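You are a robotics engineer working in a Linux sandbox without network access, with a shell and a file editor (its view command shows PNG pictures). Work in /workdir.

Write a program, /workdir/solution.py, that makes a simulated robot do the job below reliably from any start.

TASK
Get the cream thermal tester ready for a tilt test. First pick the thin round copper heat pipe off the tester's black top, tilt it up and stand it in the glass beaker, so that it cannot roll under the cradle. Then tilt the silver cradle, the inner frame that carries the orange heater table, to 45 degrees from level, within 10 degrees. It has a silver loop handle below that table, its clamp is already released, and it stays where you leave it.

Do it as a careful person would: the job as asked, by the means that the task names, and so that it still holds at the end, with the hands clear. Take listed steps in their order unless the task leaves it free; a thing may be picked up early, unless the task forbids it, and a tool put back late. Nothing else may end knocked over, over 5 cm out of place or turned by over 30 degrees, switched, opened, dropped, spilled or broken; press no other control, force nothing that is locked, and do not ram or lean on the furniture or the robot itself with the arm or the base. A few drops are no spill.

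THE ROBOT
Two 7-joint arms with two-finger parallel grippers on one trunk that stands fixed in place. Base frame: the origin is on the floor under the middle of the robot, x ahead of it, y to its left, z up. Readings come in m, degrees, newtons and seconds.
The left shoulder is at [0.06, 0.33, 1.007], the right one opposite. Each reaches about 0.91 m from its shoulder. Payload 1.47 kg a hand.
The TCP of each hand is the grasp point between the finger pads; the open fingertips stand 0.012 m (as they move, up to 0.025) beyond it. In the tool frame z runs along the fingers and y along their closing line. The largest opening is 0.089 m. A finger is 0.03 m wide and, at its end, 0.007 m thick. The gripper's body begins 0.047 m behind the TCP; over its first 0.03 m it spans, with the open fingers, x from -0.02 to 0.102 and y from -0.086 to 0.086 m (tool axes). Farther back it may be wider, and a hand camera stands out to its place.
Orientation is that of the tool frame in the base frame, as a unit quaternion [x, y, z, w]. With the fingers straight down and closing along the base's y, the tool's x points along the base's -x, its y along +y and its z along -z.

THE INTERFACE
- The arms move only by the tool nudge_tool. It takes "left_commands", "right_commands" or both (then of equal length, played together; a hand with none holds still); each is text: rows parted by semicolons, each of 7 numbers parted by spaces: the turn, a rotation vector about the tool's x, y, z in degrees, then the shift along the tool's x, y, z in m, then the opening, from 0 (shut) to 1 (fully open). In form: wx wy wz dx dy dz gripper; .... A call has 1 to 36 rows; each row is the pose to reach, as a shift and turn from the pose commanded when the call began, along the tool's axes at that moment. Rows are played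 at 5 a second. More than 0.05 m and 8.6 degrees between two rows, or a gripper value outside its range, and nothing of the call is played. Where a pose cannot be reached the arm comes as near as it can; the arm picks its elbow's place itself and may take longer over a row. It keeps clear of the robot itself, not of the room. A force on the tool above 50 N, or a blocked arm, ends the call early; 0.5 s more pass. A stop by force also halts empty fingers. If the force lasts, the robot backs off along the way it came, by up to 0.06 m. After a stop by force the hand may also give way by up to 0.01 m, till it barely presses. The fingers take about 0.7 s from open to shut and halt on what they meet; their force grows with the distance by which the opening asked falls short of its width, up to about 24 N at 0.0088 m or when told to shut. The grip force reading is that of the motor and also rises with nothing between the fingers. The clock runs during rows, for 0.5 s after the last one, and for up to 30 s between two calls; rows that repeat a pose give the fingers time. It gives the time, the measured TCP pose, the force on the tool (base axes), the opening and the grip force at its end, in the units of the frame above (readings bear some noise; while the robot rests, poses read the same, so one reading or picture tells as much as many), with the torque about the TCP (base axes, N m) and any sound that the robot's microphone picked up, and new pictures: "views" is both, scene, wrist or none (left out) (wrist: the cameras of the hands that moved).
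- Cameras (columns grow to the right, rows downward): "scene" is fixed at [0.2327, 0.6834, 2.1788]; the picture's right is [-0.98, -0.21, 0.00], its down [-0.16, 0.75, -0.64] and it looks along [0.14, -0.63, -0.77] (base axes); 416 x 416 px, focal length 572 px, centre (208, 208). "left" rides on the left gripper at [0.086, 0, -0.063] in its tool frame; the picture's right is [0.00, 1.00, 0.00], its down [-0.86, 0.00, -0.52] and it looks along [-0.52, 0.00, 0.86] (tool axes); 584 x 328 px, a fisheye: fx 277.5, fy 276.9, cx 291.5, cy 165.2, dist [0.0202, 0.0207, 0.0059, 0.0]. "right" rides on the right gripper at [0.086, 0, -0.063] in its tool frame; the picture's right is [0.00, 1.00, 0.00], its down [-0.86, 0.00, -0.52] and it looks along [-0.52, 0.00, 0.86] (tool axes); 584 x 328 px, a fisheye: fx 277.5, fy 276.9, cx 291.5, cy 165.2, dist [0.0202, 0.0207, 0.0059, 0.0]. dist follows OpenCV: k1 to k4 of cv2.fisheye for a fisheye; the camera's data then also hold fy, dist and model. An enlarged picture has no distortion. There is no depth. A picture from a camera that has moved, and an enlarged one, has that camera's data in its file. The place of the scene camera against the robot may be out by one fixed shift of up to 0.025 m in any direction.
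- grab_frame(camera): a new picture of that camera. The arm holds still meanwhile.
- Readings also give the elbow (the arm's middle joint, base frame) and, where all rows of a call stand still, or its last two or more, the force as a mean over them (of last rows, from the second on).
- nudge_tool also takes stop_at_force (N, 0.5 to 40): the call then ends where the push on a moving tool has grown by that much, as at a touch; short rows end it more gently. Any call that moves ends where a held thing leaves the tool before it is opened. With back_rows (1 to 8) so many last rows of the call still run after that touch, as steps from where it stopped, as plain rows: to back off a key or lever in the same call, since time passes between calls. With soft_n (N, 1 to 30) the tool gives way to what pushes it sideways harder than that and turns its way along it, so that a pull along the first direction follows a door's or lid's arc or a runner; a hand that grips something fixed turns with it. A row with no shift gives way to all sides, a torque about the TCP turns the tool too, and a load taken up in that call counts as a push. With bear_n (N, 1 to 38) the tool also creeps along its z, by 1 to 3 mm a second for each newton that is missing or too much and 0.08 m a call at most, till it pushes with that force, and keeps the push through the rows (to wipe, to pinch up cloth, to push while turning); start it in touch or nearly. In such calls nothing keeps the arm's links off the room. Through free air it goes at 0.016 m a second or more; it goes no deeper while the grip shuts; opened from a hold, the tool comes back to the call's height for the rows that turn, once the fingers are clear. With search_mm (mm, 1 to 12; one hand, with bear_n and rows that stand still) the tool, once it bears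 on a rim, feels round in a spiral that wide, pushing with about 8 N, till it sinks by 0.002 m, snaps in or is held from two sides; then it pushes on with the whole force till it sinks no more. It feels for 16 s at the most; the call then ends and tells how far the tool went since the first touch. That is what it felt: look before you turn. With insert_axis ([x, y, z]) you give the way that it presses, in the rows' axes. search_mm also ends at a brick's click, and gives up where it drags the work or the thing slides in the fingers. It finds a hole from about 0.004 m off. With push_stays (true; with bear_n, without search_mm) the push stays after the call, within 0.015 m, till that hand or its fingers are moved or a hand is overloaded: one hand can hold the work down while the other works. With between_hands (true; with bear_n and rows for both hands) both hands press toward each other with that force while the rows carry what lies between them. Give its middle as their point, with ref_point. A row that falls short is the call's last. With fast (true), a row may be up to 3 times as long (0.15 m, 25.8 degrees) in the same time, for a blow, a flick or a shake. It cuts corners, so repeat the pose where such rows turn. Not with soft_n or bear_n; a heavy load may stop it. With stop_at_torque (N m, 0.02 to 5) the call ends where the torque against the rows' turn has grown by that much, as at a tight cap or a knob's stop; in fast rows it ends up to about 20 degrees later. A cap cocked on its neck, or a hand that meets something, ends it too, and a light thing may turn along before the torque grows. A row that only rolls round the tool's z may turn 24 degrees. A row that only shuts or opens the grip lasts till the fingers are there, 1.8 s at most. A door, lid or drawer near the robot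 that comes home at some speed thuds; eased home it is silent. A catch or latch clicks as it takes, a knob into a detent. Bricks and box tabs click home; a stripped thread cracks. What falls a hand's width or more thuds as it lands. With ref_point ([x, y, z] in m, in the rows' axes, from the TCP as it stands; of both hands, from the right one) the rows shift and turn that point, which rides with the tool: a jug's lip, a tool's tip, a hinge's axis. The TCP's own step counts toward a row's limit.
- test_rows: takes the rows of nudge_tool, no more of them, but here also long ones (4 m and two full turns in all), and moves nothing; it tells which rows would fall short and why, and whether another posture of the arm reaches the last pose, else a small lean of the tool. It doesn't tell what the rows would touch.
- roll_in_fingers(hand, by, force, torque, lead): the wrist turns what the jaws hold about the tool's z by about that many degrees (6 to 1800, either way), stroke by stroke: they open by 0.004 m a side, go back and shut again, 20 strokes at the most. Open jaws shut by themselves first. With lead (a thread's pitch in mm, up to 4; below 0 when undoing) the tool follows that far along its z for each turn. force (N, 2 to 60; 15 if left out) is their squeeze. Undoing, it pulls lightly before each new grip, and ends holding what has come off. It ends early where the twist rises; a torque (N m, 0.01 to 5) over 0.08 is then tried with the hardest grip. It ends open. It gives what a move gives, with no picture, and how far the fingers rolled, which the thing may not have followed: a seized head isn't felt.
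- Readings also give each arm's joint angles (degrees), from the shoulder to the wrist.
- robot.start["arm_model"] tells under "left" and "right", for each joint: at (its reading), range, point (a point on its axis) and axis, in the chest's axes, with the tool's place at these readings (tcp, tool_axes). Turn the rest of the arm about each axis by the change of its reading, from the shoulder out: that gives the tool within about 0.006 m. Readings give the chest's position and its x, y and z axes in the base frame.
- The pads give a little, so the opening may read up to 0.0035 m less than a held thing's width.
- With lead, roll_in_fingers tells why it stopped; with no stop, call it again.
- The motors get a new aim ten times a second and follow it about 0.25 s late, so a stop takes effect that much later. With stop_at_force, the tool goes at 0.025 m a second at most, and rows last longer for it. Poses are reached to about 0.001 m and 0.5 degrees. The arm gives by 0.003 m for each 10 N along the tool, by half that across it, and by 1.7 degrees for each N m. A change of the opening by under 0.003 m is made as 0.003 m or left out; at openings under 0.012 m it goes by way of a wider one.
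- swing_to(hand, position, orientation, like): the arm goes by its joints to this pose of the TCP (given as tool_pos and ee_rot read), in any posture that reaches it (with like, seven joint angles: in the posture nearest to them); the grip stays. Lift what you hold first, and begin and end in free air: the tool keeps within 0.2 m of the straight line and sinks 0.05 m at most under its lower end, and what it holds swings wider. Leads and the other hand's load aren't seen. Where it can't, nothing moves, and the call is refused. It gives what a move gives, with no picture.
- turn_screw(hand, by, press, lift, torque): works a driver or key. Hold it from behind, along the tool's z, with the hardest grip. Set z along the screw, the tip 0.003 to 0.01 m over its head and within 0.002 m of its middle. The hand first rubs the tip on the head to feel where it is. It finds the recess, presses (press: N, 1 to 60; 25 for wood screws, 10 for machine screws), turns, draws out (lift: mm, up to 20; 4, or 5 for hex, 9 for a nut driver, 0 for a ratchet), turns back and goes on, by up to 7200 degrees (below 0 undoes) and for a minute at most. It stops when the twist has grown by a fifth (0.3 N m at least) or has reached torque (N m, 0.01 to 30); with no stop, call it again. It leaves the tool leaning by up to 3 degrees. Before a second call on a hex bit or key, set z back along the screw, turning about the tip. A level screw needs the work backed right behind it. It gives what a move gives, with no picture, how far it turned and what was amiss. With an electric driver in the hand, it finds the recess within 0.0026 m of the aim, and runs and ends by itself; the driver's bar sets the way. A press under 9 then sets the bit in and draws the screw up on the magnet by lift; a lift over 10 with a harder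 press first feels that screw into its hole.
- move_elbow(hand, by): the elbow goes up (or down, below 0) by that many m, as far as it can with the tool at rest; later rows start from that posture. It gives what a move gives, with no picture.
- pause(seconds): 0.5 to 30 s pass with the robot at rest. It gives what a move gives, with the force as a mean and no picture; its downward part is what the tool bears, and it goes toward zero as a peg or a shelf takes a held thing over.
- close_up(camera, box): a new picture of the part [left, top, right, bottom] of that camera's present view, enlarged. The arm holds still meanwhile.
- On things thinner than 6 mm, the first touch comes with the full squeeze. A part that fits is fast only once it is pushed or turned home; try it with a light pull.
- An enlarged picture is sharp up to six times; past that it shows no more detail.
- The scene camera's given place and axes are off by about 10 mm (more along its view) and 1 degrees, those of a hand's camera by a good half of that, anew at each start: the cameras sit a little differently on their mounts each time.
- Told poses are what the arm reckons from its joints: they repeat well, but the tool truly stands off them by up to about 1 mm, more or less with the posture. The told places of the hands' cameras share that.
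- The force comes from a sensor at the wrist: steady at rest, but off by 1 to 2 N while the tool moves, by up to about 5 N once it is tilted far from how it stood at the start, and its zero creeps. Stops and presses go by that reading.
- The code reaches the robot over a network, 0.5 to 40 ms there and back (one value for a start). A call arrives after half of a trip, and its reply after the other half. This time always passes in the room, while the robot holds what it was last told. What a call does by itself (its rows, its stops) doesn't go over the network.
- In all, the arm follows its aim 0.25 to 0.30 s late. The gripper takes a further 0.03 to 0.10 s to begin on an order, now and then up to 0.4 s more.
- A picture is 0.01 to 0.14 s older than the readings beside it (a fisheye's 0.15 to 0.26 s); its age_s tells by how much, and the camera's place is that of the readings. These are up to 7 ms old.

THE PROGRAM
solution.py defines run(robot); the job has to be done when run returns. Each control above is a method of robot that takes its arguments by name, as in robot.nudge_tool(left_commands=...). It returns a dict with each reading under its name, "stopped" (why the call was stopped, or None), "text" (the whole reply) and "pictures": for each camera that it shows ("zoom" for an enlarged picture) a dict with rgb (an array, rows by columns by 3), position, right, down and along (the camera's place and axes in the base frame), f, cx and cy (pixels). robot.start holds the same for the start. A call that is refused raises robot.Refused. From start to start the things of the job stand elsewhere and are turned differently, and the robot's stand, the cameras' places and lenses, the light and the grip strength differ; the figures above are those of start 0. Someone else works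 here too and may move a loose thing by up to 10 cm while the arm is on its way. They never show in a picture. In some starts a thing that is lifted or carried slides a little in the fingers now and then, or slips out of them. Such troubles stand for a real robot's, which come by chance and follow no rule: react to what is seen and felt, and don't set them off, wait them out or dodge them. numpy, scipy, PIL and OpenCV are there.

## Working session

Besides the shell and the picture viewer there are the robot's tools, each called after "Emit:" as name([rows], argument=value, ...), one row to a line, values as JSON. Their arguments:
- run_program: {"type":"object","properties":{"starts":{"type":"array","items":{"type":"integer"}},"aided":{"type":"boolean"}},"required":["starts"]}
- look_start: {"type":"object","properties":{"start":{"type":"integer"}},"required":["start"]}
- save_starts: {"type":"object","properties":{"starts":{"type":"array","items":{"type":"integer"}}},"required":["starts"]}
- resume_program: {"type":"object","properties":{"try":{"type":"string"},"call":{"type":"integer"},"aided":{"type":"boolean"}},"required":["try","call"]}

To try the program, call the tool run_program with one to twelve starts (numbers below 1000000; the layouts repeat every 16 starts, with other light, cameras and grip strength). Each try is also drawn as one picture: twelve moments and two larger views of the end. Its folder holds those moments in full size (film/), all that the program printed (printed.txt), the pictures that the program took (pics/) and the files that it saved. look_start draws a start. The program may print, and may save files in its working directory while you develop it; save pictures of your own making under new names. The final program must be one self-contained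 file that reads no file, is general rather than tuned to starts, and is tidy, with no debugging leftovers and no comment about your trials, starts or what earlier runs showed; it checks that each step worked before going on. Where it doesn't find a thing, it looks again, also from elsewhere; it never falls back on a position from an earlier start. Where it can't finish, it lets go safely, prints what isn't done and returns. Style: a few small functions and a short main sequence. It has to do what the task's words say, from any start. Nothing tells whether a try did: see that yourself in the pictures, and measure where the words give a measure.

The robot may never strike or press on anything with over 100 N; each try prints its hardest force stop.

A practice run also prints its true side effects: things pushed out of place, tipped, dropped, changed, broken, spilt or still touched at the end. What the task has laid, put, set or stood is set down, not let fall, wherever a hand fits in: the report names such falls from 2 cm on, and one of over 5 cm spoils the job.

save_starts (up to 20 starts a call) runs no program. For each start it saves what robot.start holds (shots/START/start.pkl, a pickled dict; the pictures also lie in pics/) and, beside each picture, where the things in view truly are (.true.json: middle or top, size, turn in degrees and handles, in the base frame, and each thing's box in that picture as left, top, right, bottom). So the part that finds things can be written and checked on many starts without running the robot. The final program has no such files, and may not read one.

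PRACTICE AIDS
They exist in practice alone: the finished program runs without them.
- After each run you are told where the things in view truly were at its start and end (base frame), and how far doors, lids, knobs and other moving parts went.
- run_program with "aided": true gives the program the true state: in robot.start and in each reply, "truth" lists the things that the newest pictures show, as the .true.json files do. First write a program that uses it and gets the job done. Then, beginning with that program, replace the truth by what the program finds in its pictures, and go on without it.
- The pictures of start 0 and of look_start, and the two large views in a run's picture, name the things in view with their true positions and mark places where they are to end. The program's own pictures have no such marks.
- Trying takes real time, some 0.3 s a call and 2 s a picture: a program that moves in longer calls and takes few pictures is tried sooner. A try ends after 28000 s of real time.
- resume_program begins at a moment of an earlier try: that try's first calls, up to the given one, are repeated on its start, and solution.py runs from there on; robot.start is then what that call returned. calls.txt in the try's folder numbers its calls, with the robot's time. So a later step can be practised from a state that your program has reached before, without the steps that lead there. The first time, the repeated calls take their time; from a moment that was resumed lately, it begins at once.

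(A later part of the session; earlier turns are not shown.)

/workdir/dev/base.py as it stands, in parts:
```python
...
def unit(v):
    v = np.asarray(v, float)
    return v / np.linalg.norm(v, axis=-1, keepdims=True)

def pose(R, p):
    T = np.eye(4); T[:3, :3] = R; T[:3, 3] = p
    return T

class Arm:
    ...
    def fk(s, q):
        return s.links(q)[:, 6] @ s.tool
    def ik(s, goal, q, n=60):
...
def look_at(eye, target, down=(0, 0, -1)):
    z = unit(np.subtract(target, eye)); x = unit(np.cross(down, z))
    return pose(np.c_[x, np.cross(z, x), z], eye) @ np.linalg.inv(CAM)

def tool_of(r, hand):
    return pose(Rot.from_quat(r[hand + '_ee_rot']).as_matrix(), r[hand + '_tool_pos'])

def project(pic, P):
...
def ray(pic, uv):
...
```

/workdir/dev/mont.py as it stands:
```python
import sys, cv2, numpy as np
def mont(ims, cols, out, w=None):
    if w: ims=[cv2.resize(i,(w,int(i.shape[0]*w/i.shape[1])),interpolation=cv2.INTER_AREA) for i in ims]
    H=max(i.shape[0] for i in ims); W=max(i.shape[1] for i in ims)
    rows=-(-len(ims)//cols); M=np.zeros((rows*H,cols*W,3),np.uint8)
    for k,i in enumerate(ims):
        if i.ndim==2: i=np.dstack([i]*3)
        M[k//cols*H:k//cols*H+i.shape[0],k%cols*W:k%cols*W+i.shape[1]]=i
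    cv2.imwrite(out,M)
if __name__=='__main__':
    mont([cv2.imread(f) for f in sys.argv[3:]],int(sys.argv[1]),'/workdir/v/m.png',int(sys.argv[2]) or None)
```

View /workdir/v/m1.png

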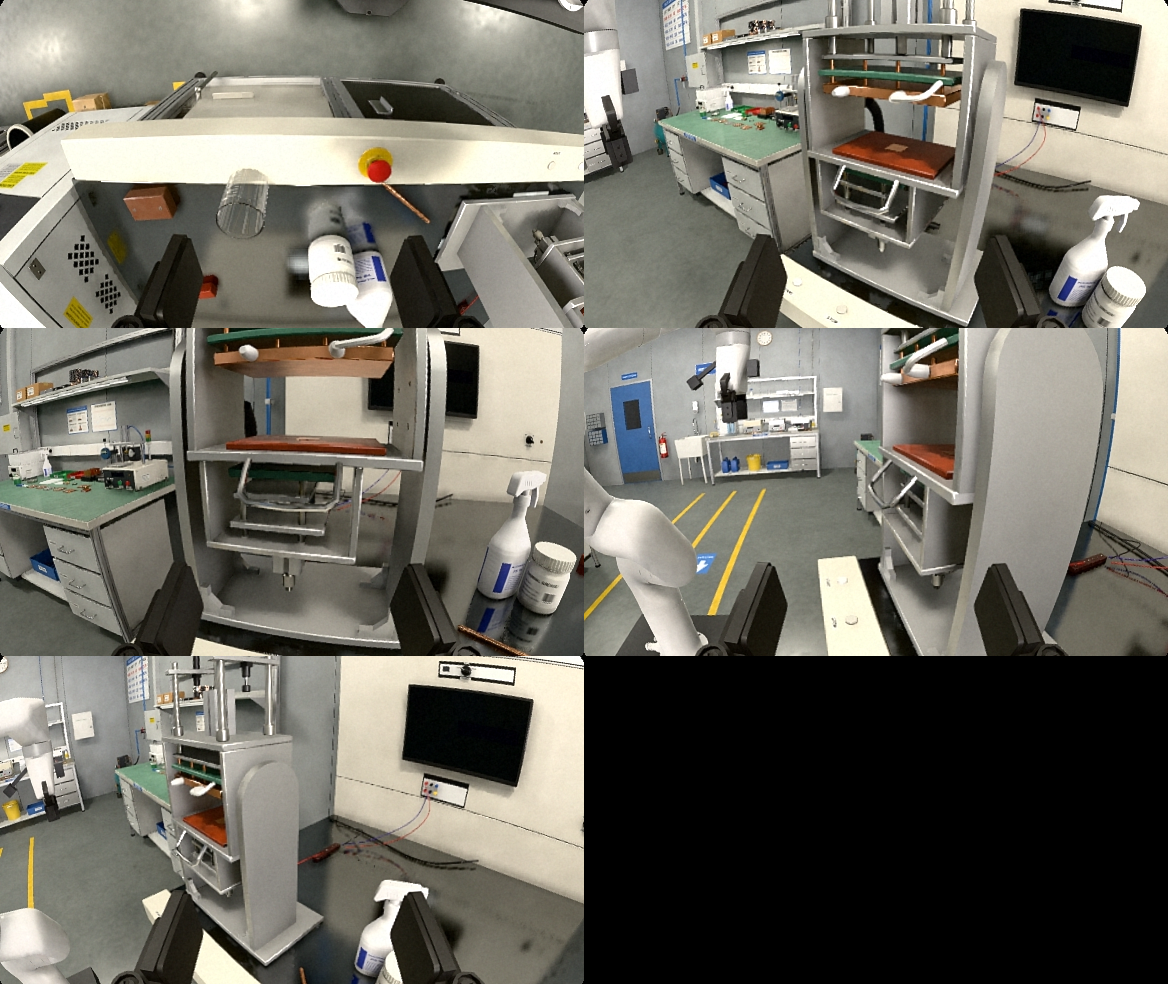

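View /workdir/v/m.png

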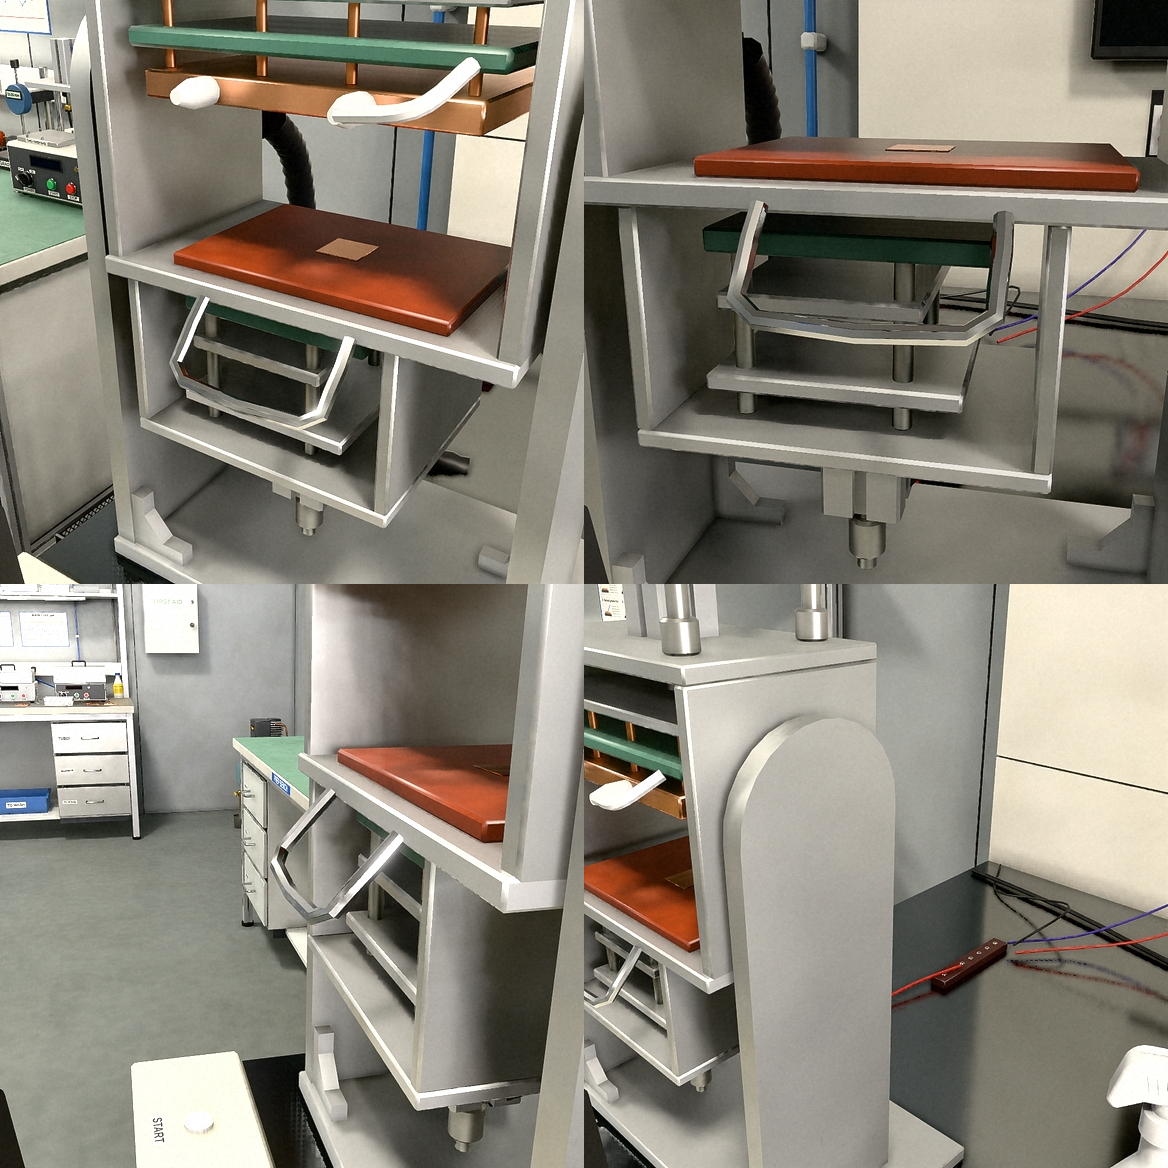

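```bash
cd /workdir/dev; cat > tri.py <<'EOF'
from base import *
import json
def load(p):
    d=json.load(open(p+'.json')); d={k:(np.array(v) if isinstance(v,list) else v) for k,v in d.items()}
    d['rgb']=cv2.imread(p+'.png')[...,::-1].copy(); return d
def tri(obs):
    A=np.zeros((3,3));b=np.zeros(3)
    for p,uv in obs:
        d=ray(p,uv);M=np.eye(3)-np.outer(d,d);A+=M;b+=M@p['position']
    X=np.linalg.solve(A,b)
    return X,[round(float(np.linalg.norm(np.cross(X-p['position'],ray(p,uv))))*1000,1) for p,uv in obs]
def onplane(p,uv,ax,val):
    d=ray(p,uv); return p['position']+d*(val-p['position'][ax])/d[ax]
if __name__=='__main__':
    Z=[None]+[load(f'../runs/003_start0/pics/{n:03d}_zoom') for n in (5,9,13,17)]
    F=[None]+[load(f'../runs/003_start0/pics/{n:03d}_right') for n in (4,8,12,16)]
    o=np.array([0.622,0.21,0])
    P={'orange FR':{1:(447,323),2:(555,169),3:(487,242),4:(111,356)},'orange FL':{1:(174,253),2:(111,157),3:(338,168)},
    'orange BL':{1:(286,204),2:(197,137)},
    'shelf FR':{1:(516,371),3:(509,300),4:(131,398)},'shelf FL':{1:(106,257),3:(302,171)},
    'low FR':{1:(386,526),2:(465,492),3:(417,524),4:(96,501)},'low FL':{1:(140,428),2:(55,444)},
    'root R':{1:(350,339),2:(419,213),3:(397,255)},'root L':{1:(205,300),2:(174,205),3:(330,209)},
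    'knee R':{1:(322,415),2:(411,318),3:(337,324)},'knee L':{1:(175,362),2:(151,294),3:(277,275)},
    'knee2 R':{1:(300,424),2:(384,334),3:(312,333)},'knee2 L':{1:(183,383),2:(169,317),3:(275,290)},
    'nozzle':{1:(308,535),2:(283,567),3:(464,566),4:(115,507)},'white':{1:(342,115),4:(14,213)},'start':{3:(199,536)}}
    for n,v in P.items():
        if len(v)>1:
            X,e=tri([(Z[k],uv) for k,uv in v.items()]);print(n,(X-o).round(3),e)
        else: print(n,(onplane(Z[3],v[3],2,0.918)-o).round(3))
    for n,v in {'top FR':{1:(381,32),4:(213,96)},'top BR':{4:(292,80),1:(411,38)},'base FR':{4:(265,306),2:(399,314)},'base FL':{1:(229,254),2:(188,292),3:(296,236)},'bottle top':{1:(530,200),2:(526,146),4:(400,228)}}.items():
        X,e=tri([(F[k],uv) for k,uv in v.items()]);print(n,(X-o).round(3),e)
    print('base BR',onplane(F[4],(322,261),2,0.925)-o,onplane(F[4],(265,303),2,0.925)-o)
    for uv in [(101,86),(292,59),(150,250),(240,130),(308,220),(180,570),(305,570)]: print(uv,(onplane(Z[4],uv,1,0.21-0.14)-o).round(3),(onplane(Z[4],uv,1,0.21-0.165)-o).round(3))
EOF
python3 tri.py
```

```text
orange FR [-0.071 -0.096  1.187] [2.5, 1.8, 2.8, 4.1]
orange FL [-0.073  0.085  1.187] [0.5, 1.2, 1.4]
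orange BL [0.061 0.091 1.186] [2.3, 2.3]
shelf FR [-0.082 -0.134  1.175] [0.8, 2.9, 3.2]
shelf FL [-0.081  0.138  1.176] [0.1, 0.1]
low FR [-0.082 -0.072  1.052] [0.3, 0.4, 1.2, 1.1]
low FL [-0.088  0.115  1.056] [0.6, 0.6]
root R [-0.088 -0.048  1.17 ] [0.2, 1.4, 1.3]
root L [-0.088  0.051  1.17 ] [0.7, 1.5, 0.7]
knee R [-0.114 -0.047  1.138] [1.4, 0.7, 2.0]
knee L [-0.117  0.051  1.138] [1.7, 2.9, 4.5]
knee2 R [-0.122 -0.039  1.133] [0.8, 0.4, 0.5]
knee2 L [-0.12   0.042  1.131] [0.5, 2.8, 2.7]
nozzle [-0.006  0.024  0.944] [1.4, 1.5, 1.4, 1.2]
white [-0.095 -0.042  1.289] [1.0, 1.0]
start [-0.159  0.129  0.918]
top FR [-0.093 -0.127  1.375] [0.3, 0.3]
top BR [ 0.086 -0.132  1.382] [0.2, 0.2]
base FR [-0.047 -0.168  0.878] [10.2, 10.2]
base FL [-0.07   0.183  0.902] [4.6, 6.9, 6.4]
bottle top [ 0.097 -0.393  1.144] [2.0, 0.8, 1.3]
base BR [ 0.12563828 -0.20437929  0.925     ] [-0.07274257 -0.19651517  0.925     ]
(101, 86) [-0.08  -0.14   1.383] [-0.096 -0.165  1.388]
(292, 59) [ 0.078 -0.14   1.384] [ 0.051 -0.165  1.388]
(150, 250) [-0.056 -0.14   1.278] [-0.074 -0.165  1.289]
(240, 130) [ 0.026 -0.14   1.342] [ 0.003 -0.165  1.349]
(308, 220) [ 0.097 -0.14   1.26 ] [ 0.069 -0.165  1.273]
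(180, 570) [-0.053 -0.14   1.004] [-0.071 -0.165  1.034]
(305, 570) [ 0.097 -0.14   0.894] [ 0.069 -0.165  0.931]
```

View /workdir/runs/003_start0/film.png

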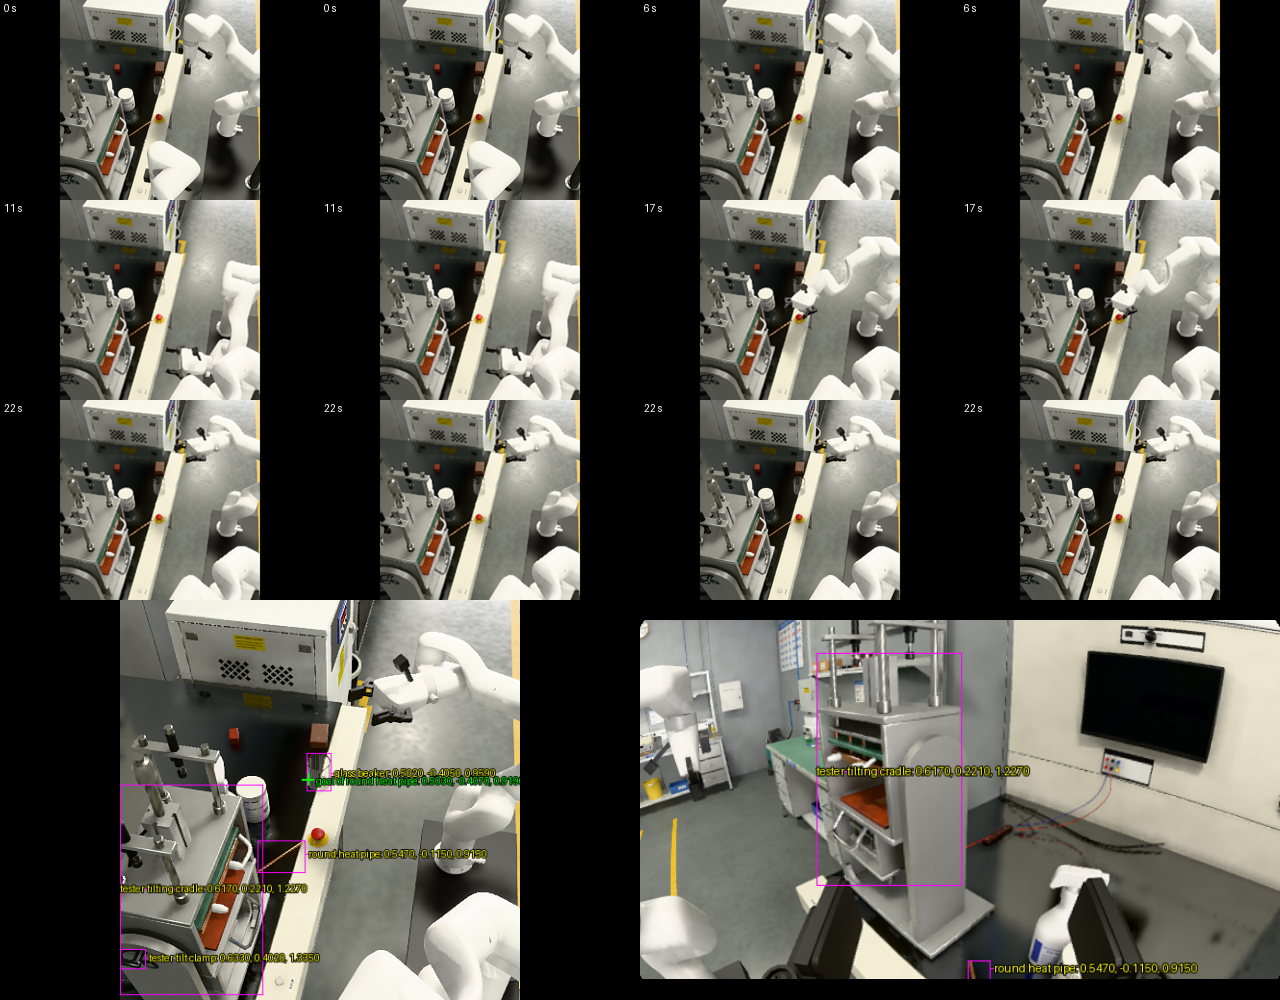

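```bash
cd /workdir/dev; cat > ex2.py <<'EOF'
def run(robot):
    log = []
    def go(hand, T):
        r = robot.swing_to(hand=hand, position=[float(v) for v in T[:3, 3]], orientation=[float(v) for v in Rot.from_matrix(T[:3, :3]).as_quat()])
        log.append(r); return r
    def snap(cam, box=None):
        r = robot.grab_frame(camera=cam) if box is None else robot.close_up(camera=cam, box=box)
        log.append(r)
    D = Rot.from_quat([0, 1, 0, 0]).as_matrix()
    go('left', pose(D, [0.33, 0.25, 1.2]))
    go('right', look_at((0.33, -0.4, 1.3), (0.33, 0.25, 1.3)))
    snap('right', [212, 70, 372, 230])
    go('left', pose(Rot.from_euler('z', 90, degrees=True).as_matrix() @ D, [0.33, 0.25, 1.2]))
    snap('right', [212, 70, 372, 230])
    for g in (0.4, 0.0):
        log.append(robot.nudge_tool(left_commands='0 0 0 0 0 0 %f' % g)); snap('right', [212, 70, 372, 230]); snap('left')
    t = robot.test_rows(left_commands='0 0 0 0 0 0.1 1; 0 0 0 1 0 0.1 1'); print(t)
    go('right', pose(D, [0.33, -0.33, 1.23]))
    A = Arm(robot.start, 'right'); r = log[-1]
    for rows in ['0 0 0 0 0 0 1', '0 0 0 0 0 0.04 1;0 0 0 0 0 0.08 1;0 0 0 0 0 0.12 1', '0 0 0 0 0.04 0 1;0 0 0 0 0.08 0 1;0 0 0 0 0.12 0 1;0 0 0 0 0.16 0 1', '8 0 0 0 0 0 1;16 0 0 0 0 0 1;24 0 0 0 0 0 1;32 0 0 0 0 0 1', '0 8 0 0 0 0 1;0 16 0 0 0 0 1;0 24 0 0 0 0 1', '0 0 8 0 0 0 1;0 0 16 0 0 0 1;0 0 24 0 0 0 1;0 0 32 0 0 0 1']:
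        q0 = np.radians(r['right_joint angles']); T0 = tool_of(r, 'right')
        r = robot.nudge_tool(right_commands=rows); q = q0
        for k in range(1, 11):
            T1 = tool_of(r, 'right'); d = np.linalg.inv(T0) @ T1
            q, e = A.ik(T0 @ pose(Rot.from_rotvec(Rot.from_matrix(d[:3, :3]).as_rotvec() * k / 10).as_matrix(), d[:3, 3] * k / 10), q, 5)
        print(r['clock'], r['right_joint angles'], np.degrees(q[0]).round(1), r['right_elbow'], (A.fk(np.radians(r['right_joint angles']))[0][:3, 3] - T1[:3, 3]).round(4))
    print(r['text'])
    pickle.dump(log, open('log.pkl', 'wb'))
EOF
cat base.py ex2.py > ../solution.py
```

```text
(no output)
```

Emit:
run_program(starts=[15])

```text
start 15: the program crashed; ended at 1 s after 2 calls; force stops 0; side effects: none; picture: runs/004_start15/film.png
truly, at the start (base frame, m): round heat pipe middle [0.524, -0.004, 0.916], turned -61.0 degrees; glass beaker middle [0.6, -0.549, 0.957], turned 101.0 degrees; tester tilting cradle middle [0.667, 0.121, 1.227], turned to -0.0 degrees (shut 0.0, open 90.0); thermal tester start button middle [0.51, 0.25, 0.913], slid to -0.0 (shut 0.0, open 0.004); thermal tester stop button middle [0.51, 0.13, 0.913], slid to -0.0 (shut 0.0, open 0.004); tester cold plate ram middle [0.668, 0.111, 1.346], slid to 0.0 (shut 0.0, open 0.093)
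truly, at the end (base frame, m): round heat pipe middle [0.524, -0.004, 0.916], turned -61.0 degrees; glass beaker middle [0.6, -0.549, 0.957], turned 101.0 degrees; tester tilting cradle middle [0.667, 0.121, 1.227], turned to -0.0 degrees (shut 0.0, open 90.0); thermal tester start button middle [0.51, 0.25, 0.913], slid to -0.0 (shut 0.0, open 0.004); thermal tester stop button middle [0.51, 0.13, 0.913], slid to -0.0 (shut 0.0, open 0.004); tester cold plate ram middle [0.668, 0.111, 1.346], slid to 0.0 (shut 0.0, open 0.093)
truly, parts that move: tester tilting cradle turns from 0 (shut) to 90 (open) degrees: -0 at the start, -0 to -0 on the way, -0 at the end; thermal tester start button slides from 0 (shut) to 4 (open) mm: -0 at the start, -0 to -0 on the way, -0 at the end; thermal tester stop button slides from 0 (shut) to 4 (open) mm: -0 at the start, -0 to -0 on the way, -0 at the end; tester cold plate ram slides from 0 (shut) to 93 (open) mm: 0 at the start, 0 to 0 on the way, 0 at the end
Traceback (most recent call last):
  File "solution.py", line 83, in run
    go('right', look_at((0.33, -0.4, 1.3), (0.33, 0.25, 1.3)))
    ~~^^^^^^^^^^^^^^^^^^^^^^^^^^^^^^^^^^^^^^^^^^^^^^^^^^^^^^^^
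  File "solution.py", line 76, in go
    r = robot.swing_to(hand=hand, position=[float(v) for v in T[:3, 3]], orientation=[float(v) for v in Rot.from_matrix(T[:3, :3]).as_quat()])
Refused: it found no way there; nothing moved
```

```bash
cd /workdir/dev; python3 - <<'EOF'
s=open('ex2.py').read()
s=s.replace("""        r = robot.swing_to(hand=hand, position=[float(v) for v in T[:3, 3]], orientation=[float(v) for v in Rot.from_matrix(T[:3, :3]).as_quat()])
        log.append(r); return r
""","""        A = Arm(robot.start, hand); q0 = np.radians(([robot.start] + [l for l in log if 'clock' in l])[-1][hand + '_joint angles'])
        q, e = A.ik(T, np.r_[[q0], np.random.uniform(A.lo, A.hi, (100, 7))]); q = q[e < 1e-3]; q = q[np.argsort(np.abs(q - q0).sum(1))]
        for k in q[:20]:
            try:
                r = robot.swing_to(hand=hand, position=[float(v) for v in T[:3, 3]], orientation=[float(v) for v in Rot.from_matrix(T[:3, :3]).as_quat()], like=[float(v) for v in np.degrees(k)])
                print('swing', np.degrees(k).round(1), r[hand + '_joint angles'], r['clock'])
                log.append(r); return r
            except robot.Refused as e: print(e)
""").replace("(0.33, -0.4, 1.3)","(0.33, -0.25, 1.35)").replace("[212, 70, 372, 230]","[192, 65, 392, 265]")
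open('ex2.py','w').write(s)
EOF
cat base.py ex2.py > ../solution.py
```

```text
(no output)
```

Emit:
run_program(starts=[0], aided=true)

```text
start 0: the program ran to its end; ended at 14 s after 38 calls; force stops 0; side effects: none; picture: runs/005_start0/film.png
truly, at the start (base frame, m): round heat pipe middle [0.547, -0.115, 0.915], turned -129.0 degrees; glass beaker middle [0.502, -0.405, 0.959], turned -62.0 degrees; tester tilting cradle middle [0.617, 0.221, 1.227], turned to -0.0 degrees (shut 0.0, open 90.0); tester tilt clamp middle [0.633, 0.402, 1.335], turned to 90.0 degrees (shut 0.0, open 90.0); tester cold plate ram middle [0.618, 0.211, 1.346], slid to 0.0 (shut 0.0, open 0.093); thermal tester start button middle [0.46, 0.35, 0.913], slid to -0.0 (shut 0.0, open 0.004); thermal tester emergency stop middle [0.46, -0.195, 0.934], slid to 0.0 (shut 0.0, open 0.008); thermal tester stop button middle [0.46, 0.23, 0.913], slid to -0.0 (shut 0.0, open 0.004); lid middle [0.665, -0.255, 1.016], turned -145.0 degrees; alcohol spray bottle trigger middle [0.727, -0.217, 1.115], turned to -0.0 degrees (shut 0.0, open 20.0); grease tub middle [0.665, -0.255, 0.966], turned -145.0 degrees
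truly, at the end (base frame, m): round heat pipe middle [0.547, -0.115, 0.915], turned -129.0 degrees; glass beaker middle [0.502, -0.405, 0.959], turned -62.0 degrees; tester tilting cradle middle [0.617, 0.221, 1.227], turned to -0.0 degrees (shut 0.0, open 90.0); thermal tester emergency stop middle [0.46, -0.195, 0.934], slid to 0.0 (shut 0.0, open 0.008); thermal tester stop button middle [0.46, 0.23, 0.913], slid to -0.0 (shut 0.0, open 0.004); tester cold plate ram middle [0.618, 0.211, 1.346], slid to 0.0 (shut 0.0, open 0.093); thermal tester start button middle [0.46, 0.35, 0.913], slid to -0.0 (shut 0.0, open 0.004); lid middle [0.665, -0.255, 1.016], turned -145.0 degrees; tester tilt clamp middle [0.633, 0.402, 1.335], turned to 90.0 degrees (shut 0.0, open 90.0); grease tub middle [0.665, -0.255, 0.966], turned -145.0 degrees; alcohol spray bottle middle [0.715, -0.185, 1.035], turned 110.0 degrees
truly, parts that move: tester tilting cradle turns from 0 (shut) to 90 (open) degrees: -0 at the start, -0 to -0 on the way, -0 at the end; tester tilt clamp turns from 0 (shut) to 90 (open) degrees: 90 at the start, 90 to 90 on the way, 90 at the end; tester cold plate ram slides from 0 (shut) to 93 (open) mm: 0 at the start, 0 to 0 on the way, 0 at the end; thermal tester start button slides from 0 (shut) to 4 (open) mm: -0 at the start, -0 to -0 on the way, -0 at the end; thermal tester emergency stop slides from 0 (shut) to 8 (open) mm: 0 at the start, 0 to 0 on the way, 0 at the end; thermal tester stop button slides from 0 (shut) to 4 (open) mm: -0 at the start, -0 to -0 on the way, -0 at the end; alcohol spray bottle trigger turns from 0 (shut) to 20 (open) degrees: -0 at the start, -0 to -0 on the way, -0 at the end
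008]}, {'name': 'tester tilt clamp', 'centre': [0.633, 0.402, 1.335], 'handles': [[0.647, 0.408, 1.335]], 'moves': 'turns', 'axis': [0.0, -1.0, 0.0], 'pivot': [0.622, 0.383, 1.335], 'now': 90.0, 'shut_open': [0.0, 90.0]}, {'name': 'lid', 'centre': [0.665, -0.255, 1.016], 'size': [0.084, 0.083, 0.02], 'yaw': -145.0, 'tilt': 0, 'foot_top_z': [1.006, 1.026]}, {'name': 'alcohol spray bottle trigger', 'centre': [0.727, -0.217, 1.115], 'handles': [[0.729, -0.223, 1.11]], 'moves': 'turns', 'axis': [0.94, 0.34, 0.0], 'pivot': [0.725, -0.213, 1.138], 'now': -0.0, 'shut_open': [0.0, 20.0]}, {'name': 'grease tub', 'centre': [0.665, -0.255, 0.966], 'size': [0.086, 0.086, 0.113], 'yaw': -145.0, 'tilt': 0, 'foot_top_z': [0.91, 1.023]}], 'pictures': {}}
swing [-51.7 -36.9  25.9  99.1  16.7 114.  156.5] [-51.6, -36.8, 25.9, 99.1, 16.7, 114.0, 156.5] 7.1
7.8 [-51.6, -36.9, 25.8, 99.1, 16.7, 114.0, 156.5] [-51.6 -36.9  25.8  99.1  16.6 114.  156.5] [-0.0079, -0.2082, 1.2699] [-0.0001  0.0003  0.0002]
9.0 [-48.7, -47.9, 27.6, 126.0, 20.3, 98.0, 153.5] [-48.9 -47.9  27.7 126.   20.4  98.1 153.4] [-0.0448, -0.1742, 1.238] [ 0.0001 -0.0002  0.    ]
10.4 [-55.2, -61.1, 42.6, 117.9, 39.0, 110.0, 164.3] [-44.8 -53.5  41.7 119.1  33.1 103.6 171.9] [-0.0472, -0.1141, 1.1821] [0.0001 0.0004 0.0003]
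11.8 [-63.9, -77.1, 52.0, 108.8, 27.2, 112.4, 159.5] [-58.8 -70.8  54.6 109.6  23.2 109.1 165.4] [-0.025, -0.0621, 1.1041] [-0.0002  0.0003  0.    ]
13.0 [-82.2, -70.9, 60.7, 91.6, 23.0, 132.4, 156.0] [-79.4 -66.3  63.6  92.2  21.  130.5 160.8] [0.069, -0.058, 1.1269] [0.0001 0.0001 0.0001]
14.4 [-98.3, -90.4, 43.7, 88.4, 30.2, 143.8, 163.9] [-90.1 -81.9  52.3  90.1  27.4 138.3 175. ] [0.138, -0.0449, 1.043] [ 0.0003 -0.     -0.0003]
clock: 14.4
left_tool_pos: [0.33, 0.25, 1.1999]
left_ee_rot: [0.708, -0.706, -0.001, -0.001]
left_ft_force: [0.2, 0.0, 0.3]
left_torque: [0.0, 0.03, 0.0]
left_opening: 0.0
left_gripper_force: 19.7
left_joint angles: [62.5, -36.8, -24.9, 105.6, -15.5, 108.1, -52.7]
left_elbow: [0.0161, 0.462, 1.2699]
right_tool_pos: [0.3293, -0.1697, 1.1099]
right_ee_rot: [0.314, 0.888, -0.314, -0.117]
right_ft_force: [0.2, 0.0, 0.0]
right_torque: [0.02, 0.04, -0.02]
right_opening: 0.0888
right_gripper_force: 0.1
right_joint angles: [-98.3, -90.4, 43.7, 88.4, 30.2, 143.8, 163.9]
right_elbow: [0.138, -0.0449, 1.043]
right joints allow a turn about the tool's z of: [30.0, -360.0]
chest position: [0.0002, 0.0, 1.007]
chest axes: [[1.0, 0.0, 0.0], [0.0, 1.0, 0.0], [0.0, 0.0, 1.0]]
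```

```bash
cd /workdir/dev; cut -c1-330 ../runs/005_start0/printed.txt | head -30 | uniq -c; cut -c1-100 ../runs/005_start0/calls.txt | head -30 | tr '\n' ';'; ls ../runs/005_start0/pics/*png; python3 mont.py 3 0 ../runs/005_start0/pics/*zoom.png ../runs/005_start0/pics/0[1-9]*left.png
```

```text
      1 swing [  71.5  -39.7  -28.7  105.2  -19.   109.8 -137.9] [71.1, -39.4, -28.5, 105.2, -18.8, 109.7, -138.2] 1.1
     20 it found no way there; nothing moved
      1 swing [ 65.2 -37.7 -26.1 105.5 -16.5 108.5 -51.3] [62.5, -36.9, -24.9, 105.6, -15.5, 108.1, -52.7] 3.9
      1 {'stopped': None, 'text': 'left hand would fall short: row 2 (row 2: the arm would meet the other arm; short by 0.548 m and 0.0 degrees; no clear posture reaches the last pose from here)', 'left hand would fall short': 'row 2 (row 2: the arm would meet the other arm; short by 0.548 m and 0.0 degrees; no clear posture reaches the
      1 swing [-51.7 -36.9  25.9  99.1  16.7 114.  156.5] [-51.6, -36.8, 25.9, 99.1, 16.7, 114.0, 156.5] 7.1
      1 7.8 [-51.6, -36.9, 25.8, 99.1, 16.7, 114.0, 156.5] [-51.6 -36.9  25.8  99.1  16.6 114.  156.5] [-0.0079, -0.2082, 1.2699] [-0.0001  0.0003  0.0002]
      1 9.0 [-48.7, -47.9, 27.6, 126.0, 20.3, 98.0, 153.5] [-48.9 -47.9  27.7 126.   20.4  98.1 153.4] [-0.0448, -0.1742, 1.238] [ 0.0001 -0.0002  0.    ]
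      1 10.4 [-55.2, -61.1, 42.6, 117.9, 39.0, 110.0, 164.3] [-44.8 -53.5  41.7 119.1  33.1 103.6 171.9] [-0.0472, -0.1141, 1.1821] [0.0001 0.0004 0.0003]
      1 11.8 [-63.9, -77.1, 52.0, 108.8, 27.2, 112.4, 159.5] [-58.8 -70.8  54.6 109.6  23.2 109.1 165.4] [-0.025, -0.0621, 1.1041] [-0.0002  0.0003  0.    ]
      1 13.0 [-82.2, -70.9, 60.7, 91.6, 23.0, 132.4, 156.0] [-79.4 -66.3  63.6  92.2  21.  130.5 160.8] [0.069, -0.058, 1.1269] [0.0001 0.0001 0.0001]
      1 14.4 [-98.3, -90.4, 43.7, 88.4, 30.2, 143.8, 163.9] [-90.1 -81.9  52.3  90.1  27.4 138.3 175. ] [0.138, -0.0449, 1.043] [ 0.0003 -0.     -0.0003]
1 1.1 s swing_to;2 1.4 s close_up;3 3.9 s swing_to;4 3.9 s close_up;5 5.0 s nudge_tool;6 5.0 s close_up;7 5.1 s grab_frame;8 6.2 s nudge_tool;9 6.2 s close_up;10 6.3 s grab_frame;11 6.3 s test_rows;12 7.1 s swing_to;13 7.8 s nudge_tool;14 9.0 s nudge_tool;15 10.4 s nudge_tool;16 11.8 s nudge_tool;17 13.0 s nudge_tool;18 14.4 s nudge_tool;../runs/005_start0/pics/000_left.png
../runs/005_start0/pics/000_right.png
../runs/005_start0/pics/000_scene.png
../runs/005_start0/pics/022_zoom.png
../runs/005_start0/pics/024_zoom.png
../runs/005_start0/pics/027_zoom.png
../runs/005_start0/pics/028_left.png
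../runs/005_start0/pics/030_zoom.png
../runs/005_start0/pics/031_left.png
```

```bash
cd /workdir/dev; python3 - <<'EOF'
s=open('ex2.py').read()
s=s[:s.index("    D = Rot")]+"""
    sc = robot.start['pictures']['scene']; p = np.array([0.36, -0.3, 1.22])
    v = unit(p - sc['position']); x = unit(np.cross(v, [0, 0, -1.])); z = np.cross(x, v)
    def shot(w=60):
        c = project(sc, p - 0.1 * z); snap('scene', [int(c[0] - w), int(c[1] - w), int(c[0] + w), int(c[1] + w)])
    go('right', pose(np.c_[x, v, z], p)); shot(); snap('scene', [0, 60, 330, 390])
    R = np.c_[x, v, z] @ Rot.from_euler('z', 90, degrees=True).as_matrix()
    go('right', pose(R, p)); shot()
    for g in (0.4, 0.1):
        log.append(robot.nudge_tool(right_commands='0 0 0 0 0 0 %f' % g)); shot(); snap('right')
    pickle.dump(log, open('log.pkl', 'wb'))
"""
open('ex3.py','w').write(s)
EOF
cat base.py ex3.py > ../solution.py
```

```text
(no output)
```

Emit:
run_program(starts=[3], aided=true)

```text
start 3: the program ran to its end; ended at 10 s after 11 calls; force stops 0; side effects: none; picture: runs/006_start3/film.png
truly, at the start (base frame, m): round heat pipe middle [0.52, -0.072, 0.915], turned -125.0 degrees; glass beaker middle [0.569, -0.406, 0.957], turned 17.0 degrees; tester tilting cradle middle [0.617, 0.221, 1.227], turned to -0.0 degrees (shut 0.0, open 90.0); tester cold plate ram middle [0.618, 0.211, 1.346], slid to 0.0 (shut 0.0, open 0.093); thermal tester start button middle [0.46, 0.35, 0.913], slid to -0.0 (shut 0.0, open 0.004); thermal tester emergency stop middle [0.46, -0.195, 0.934], slid to 0.0 (shut 0.0, open 0.008); thermal tester stop button middle [0.46, 0.23, 0.913], slid to -0.0 (shut 0.0, open 0.004); lid middle [0.665, -0.255, 1.016], turned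 -145.0 degrees; alcohol spray bottle trigger middle [0.727, -0.217, 1.115], turned to -0.0 degrees (shut 0.0, open 20.0); grease tub middle [0.665, -0.255, 0.966], turned -145.0 degrees
truly, at the end (base frame, m): round heat pipe middle [0.52, -0.072, 0.915], turned -125.0 degrees; glass beaker middle [0.569, -0.406, 0.957], turned 17.0 degrees; tester tilting cradle middle [0.617, 0.221, 1.227], turned to -0.0 degrees (shut 0.0, open 90.0); thermal tester emergency stop middle [0.46, -0.195, 0.934], slid to 0.0 (shut 0.0, open 0.008); tester cold plate ram middle [0.618, 0.211, 1.346], slid to 0.0 (shut 0.0, open 0.093); thermal tester start button middle [0.46, 0.35, 0.913], slid to -0.0 (shut 0.0, open 0.004); thermal tester stop button middle [0.46, 0.23, 0.913], slid to -0.0 (shut 0.0, open 0.004); lid middle [0.665, -0.255, 1.016], turned -145.0 degrees; alcohol spray bottle trigger middle [0.727, -0.217, 1.115], turned to -0.0 degrees (shut 0.0, open 20.0); grease tub middle [0.665, -0.255, 0.966], turned -145.0 degrees; alcohol spray bottle middle [0.715, -0.185, 1.035], turned 110.0 degrees
truly, parts that move: tester tilting cradle turns from 0 (shut) to 90 (open) degrees: -0 at the start, -0 to -0 on the way, -0 at the end; tester cold plate ram slides from 0 (shut) to 93 (open) mm: 0 at the start, 0 to 0 on the way, 0 at the end; thermal tester start button slides from 0 (shut) to 4 (open) mm: -0 at the start, -0 to -0 on the way, -0 at the end; thermal tester emergency stop slides from 0 (shut) to 8 (open) mm: 0 at the start, 0 to 0 on the way, 0 at the end; thermal tester stop button slides from 0 (shut) to 4 (open) mm: -0 at the start, -0 to -0 on the way, -0 at the end; alcohol spray bottle trigger turns from 0 (shut) to 20 (open) degrees: -0 at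 the start, -0 to -0 on the way, -0 at the end
swing [-47.3 -56.7  44.5 114.6  -5.4  89.1 153.7] [-45.3, -54.9, 44.3, 114.4, -7.0, 89.6, 155.6] 1.3
swing [ -54.3  -62.6   44.6  114.7    1.1   88.8 -122.9] [-30.2, -44.3, 41.2, 113.9, -18.7, 92.7, -102.2] 7.2
```

```bash
cd /workdir/dev; cat > t1.py <<'EOF'
from base import *; from mont import mont
log=pickle.load(open('../runs/006_start3/log.pkl','rb'))
ims=[];T=None;n=0
for r in log:
    if 'right_tool_pos' in r: T=tool_of(r,'right')
    p=r['pictures'].get('zoom')
    if p is None: continue
    n+=1
    if n==2: continue
    im=p['rgb'][...,::-1].copy(); ax=0 if n==1 else 1
    print(im.shape)
    for a in np.arange(-0.12,0.121,0.02):
        for z in np.arange(-0.22,0.021,0.02):
            P=np.zeros(3);P[ax]=a;P[2]=z
            u=project(p,T[:3,:3]@P+T[:3,3]); big=abs(a)<1e-6 or abs(round(z*100))%10==0
            cv2.circle(im,tuple(int(x) for x in u.round()),2 if big else 1,(0,0,255) if big else (0,200,0),-1)
    ims.append(im)
mont(ims,2,'../v/m.png',600)
EOF
python3 t1.py
```

```text
(416, 416, 3)
(416, 416, 3)
(416, 416, 3)
(416, 416, 3)
```

View /workdir/v/m.png

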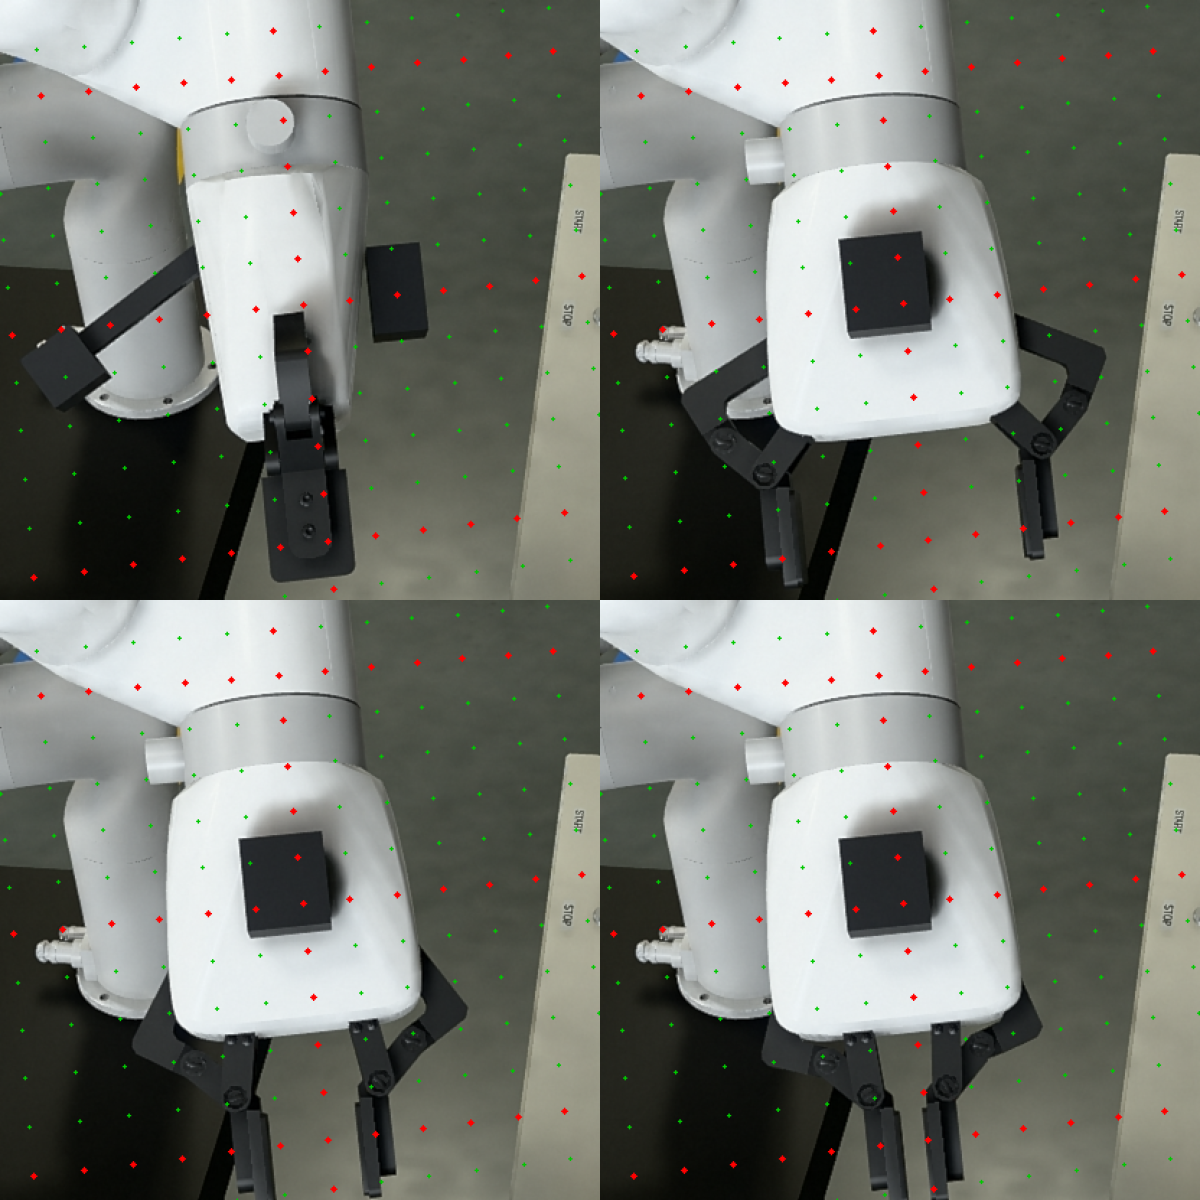

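```bash
cd /workdir/dev; cat > ex4.py <<'EOF'
def run(robot):
    log = []; A = Arm(robot.start, 'right'); np.random.seed(1); np.set_printoptions(suppress=True, linewidth=200)
    st = {'r': robot.start}
    def go(q):
        T = A.fk(q)[0]; t0 = time.time()
        try:
            r = robot.swing_to(hand='right', position=[float(v) for v in T[:3, 3]], orientation=[float(v) for v in Rot.from_matrix(T[:3, :3]).as_quat()], like=[float(v) for v in np.degrees(q)])
            print(np.degrees(q).round(), (np.array(r['right_joint angles']) - np.degrees(q)).round(), round(r['clock'] - st['r']['clock'], 1), round(time.time() - t0, 1), r['stopped']); st['r'] = r
        except robot.Refused as e: print(np.degrees(q).round(), e, round(time.time() - t0, 1))
    q = np.radians(robot.start['right_joint angles']); T = A.fk(q)[0]
    for k in range(8):
        q = q + [0.4, 0, -0.2, 0, 0, 0, 0.2]; q = A.ik(T, q)[0][0]; go(q)
    for k in range(14):
        while True:
            q = np.radians(st['r']['right_joint angles']) + np.random.uniform(-0.6, 0.6, 7)
            p = A.fk(q)[0][:3, 3]
            if (q > A.lo + 0.1).all() and (q < A.hi - 0.1).all() and p[2] > 1.2 and 0.2 < p[0] < 0.45 and -0.6 < p[1] < -0.1: break
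        go(q)
EOF
cat base.py ex4.py > ../solution.py
```

```text
(no output)
```

Emit:
run_program(starts=[3], aided=true)

```text
start 3: the program ran to its end; ended at 27 s after 22 calls; force stops 0; side effects: none; picture: runs/007_start3/film.png
truly, at the start (base frame, m): round heat pipe middle [0.52, -0.072, 0.915], turned -125.0 degrees; glass beaker middle [0.569, -0.406, 0.957], turned 17.0 degrees; tester tilting cradle middle [0.617, 0.221, 1.227], turned to -0.0 degrees (shut 0.0, open 90.0); tester cold plate ram middle [0.618, 0.211, 1.346], slid to 0.0 (shut 0.0, open 0.093); thermal tester start button middle [0.46, 0.35, 0.913], slid to -0.0 (shut 0.0, open 0.004); thermal tester emergency stop middle [0.46, -0.195, 0.934], slid to 0.0 (shut 0.0, open 0.008); thermal tester stop button middle [0.46, 0.23, 0.913], slid to -0.0 (shut 0.0, open 0.004); lid middle [0.665, -0.255, 1.016], turned -145.0 degrees; alcohol spray bottle trigger middle [0.727, -0.217, 1.115], turned to -0.0 degrees (shut 0.0, open 20.0); grease tub middle [0.665, -0.255, 0.966], turned -145.0 degrees
truly, at the end (base frame, m): round heat pipe middle [0.52, -0.072, 0.915], turned -125.0 degrees; glass beaker middle [0.569, -0.406, 0.957], turned 17.0 degrees; tester tilting cradle middle [0.617, 0.221, 1.227], turned to -0.0 degrees (shut 0.0, open 90.0); tester cold plate ram middle [0.618, 0.211, 1.346], slid to 0.0 (shut 0.0, open 0.093); thermal tester start button middle [0.46, 0.35, 0.913], slid to -0.0 (shut 0.0, open 0.004); thermal tester stop button middle [0.46, 0.23, 0.913], slid to -0.0 (shut 0.0, open 0.004)
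truly, parts that move: tester tilting cradle turns from 0 (shut) to 90 (open) degrees: -0 at the start, -0 to -0 on the way, -0 at the end; tester cold plate ram slides from 0 (shut) to 93 (open) mm: 0 at the start, 0 to 0 on the way, 0 at the end; thermal tester start button slides from 0 (shut) to 4 (open) mm: -0 at the start, -0 to -0 on the way, -0 at the end; thermal tester emergency stop slides from 0 (shut) to 8 (open) mm: 0 at the start, 0 to 0 on the way, 0 at the end; thermal tester stop button slides from 0 (shut) to 4 (open) mm: -0 at the start, -0 to -0 on the way, -0 at the end; alcohol spray bottle trigger turns from 0 (shut) to 20 (open) degrees: -0 at the start, -0 to -0 on the way, -0 at the end
[-31. -33.  16. 100.   9. 111. 167.] [-1. -0.  0. -0.  0.  0. -0.] 1.2 0.7 None
[-12. -31.   6. 101.   4. 110. 175.] [-0.  0.  0. -0.  0. -0.  0.] 1.1 0.7 None
[-12. -31.   6. 101.   4. 110. 175.] [-0.  0.  0. -0.  0. -0. -0.] 0.8 0.4 None
[-12. -31.   6. 101.   4. 110. 175.] [-0.  0.  0. -0.  0. -0. -0.] 0.8 0.4 None
[-12. -31.   6. 101.   4. 110. 175.] [-0.  0.  0. -0.  0. -0. -0.] 0.8 0.4 None
[-12. -31.   6. 101.   4. 110. 175.] [-0.  0.  0. -0.  0. -0. -0.] 0.8 0.4 None
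[-12. -31.   6. 101.   4. 110. 175.] [-0.  0.  0. -0.  0. -0. -0.] 0.7 0.7 None
[-12. -31.   6. 101.   4. 110. 175.] [-0.  0.  0. -0.  0. -0. -0.] 0.8 0.4 None
[  3. -27. -27.  71.  36. 115. 154.] [-1.  1.  0. -1.  1.  1. -0.] 1.4 0.8 None
[-16.  -9. -48.  76.  69. 140. 136.] [ 0.  0. -0. -0. -0. -0.  0.] 1.4 0.7 None
[-16.  -1. -25.  52.  36. 110. 135.] [ 6.  0. -6. -0.  0.  0.  0.] 1.4 0.8 None
[  7.  11. -47.  22.  27. 119. 116.] [ -6.  -2.  17.   2. -10.  -2.   2.] 1.5 0.9 None
[ 18. -21. -47.  45.  -4. 127. 119.] [-1.  0. -0. -0.  1.  0. -1.] 1.5 0.9 None
[ 48.   2. -81.  22. -15. 102. 140.] [-14.   0.  15.  -1.  -1.   0.   0.] 1.3 0.8 None
[ 46.  -2. -74.  15. -22.  90. 148.] [-15.   1.   8.   0.   7.  -0.  -1.] 1.1 0.6 None
[ 52.   4. -50.  17.   3.  94. 145.] [ 1. -2.  7.  2. -7. -1.  1.] 1.9 1.2 None
[ 59. -10. -15.  47. -21.  67. 125.] [-0.  0. -0. -1.  0.  0. -0.] 2.2 1.1 None
[ 72. -32. -19.  52.  13.  47. 108.] [-1.  1. -1. -1.  3.  1. -1.] 1.5 0.7 None
[ 94.  -2. -38.  23.  -3.  35.  84.] [-3. -0.  3.  0. -0. -0.  0.] 1.3 0.8 None
[ 89. -28. -48.  23.   9.  53.  59.] [ 2. -1.  4. -0. -7. -0.  1.] 1.3 0.8 None
[119. -19. -77.  22.  26.  76.  71.] [  3.  -4.  16.   1. -19.  -1.   4.] 1.3 0.8 None
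[134. -17. -77.  27.  19.  64.  99.] [ 4. -1.  3. -1. -7.  0.  2.] 1.3 0.7 None
```

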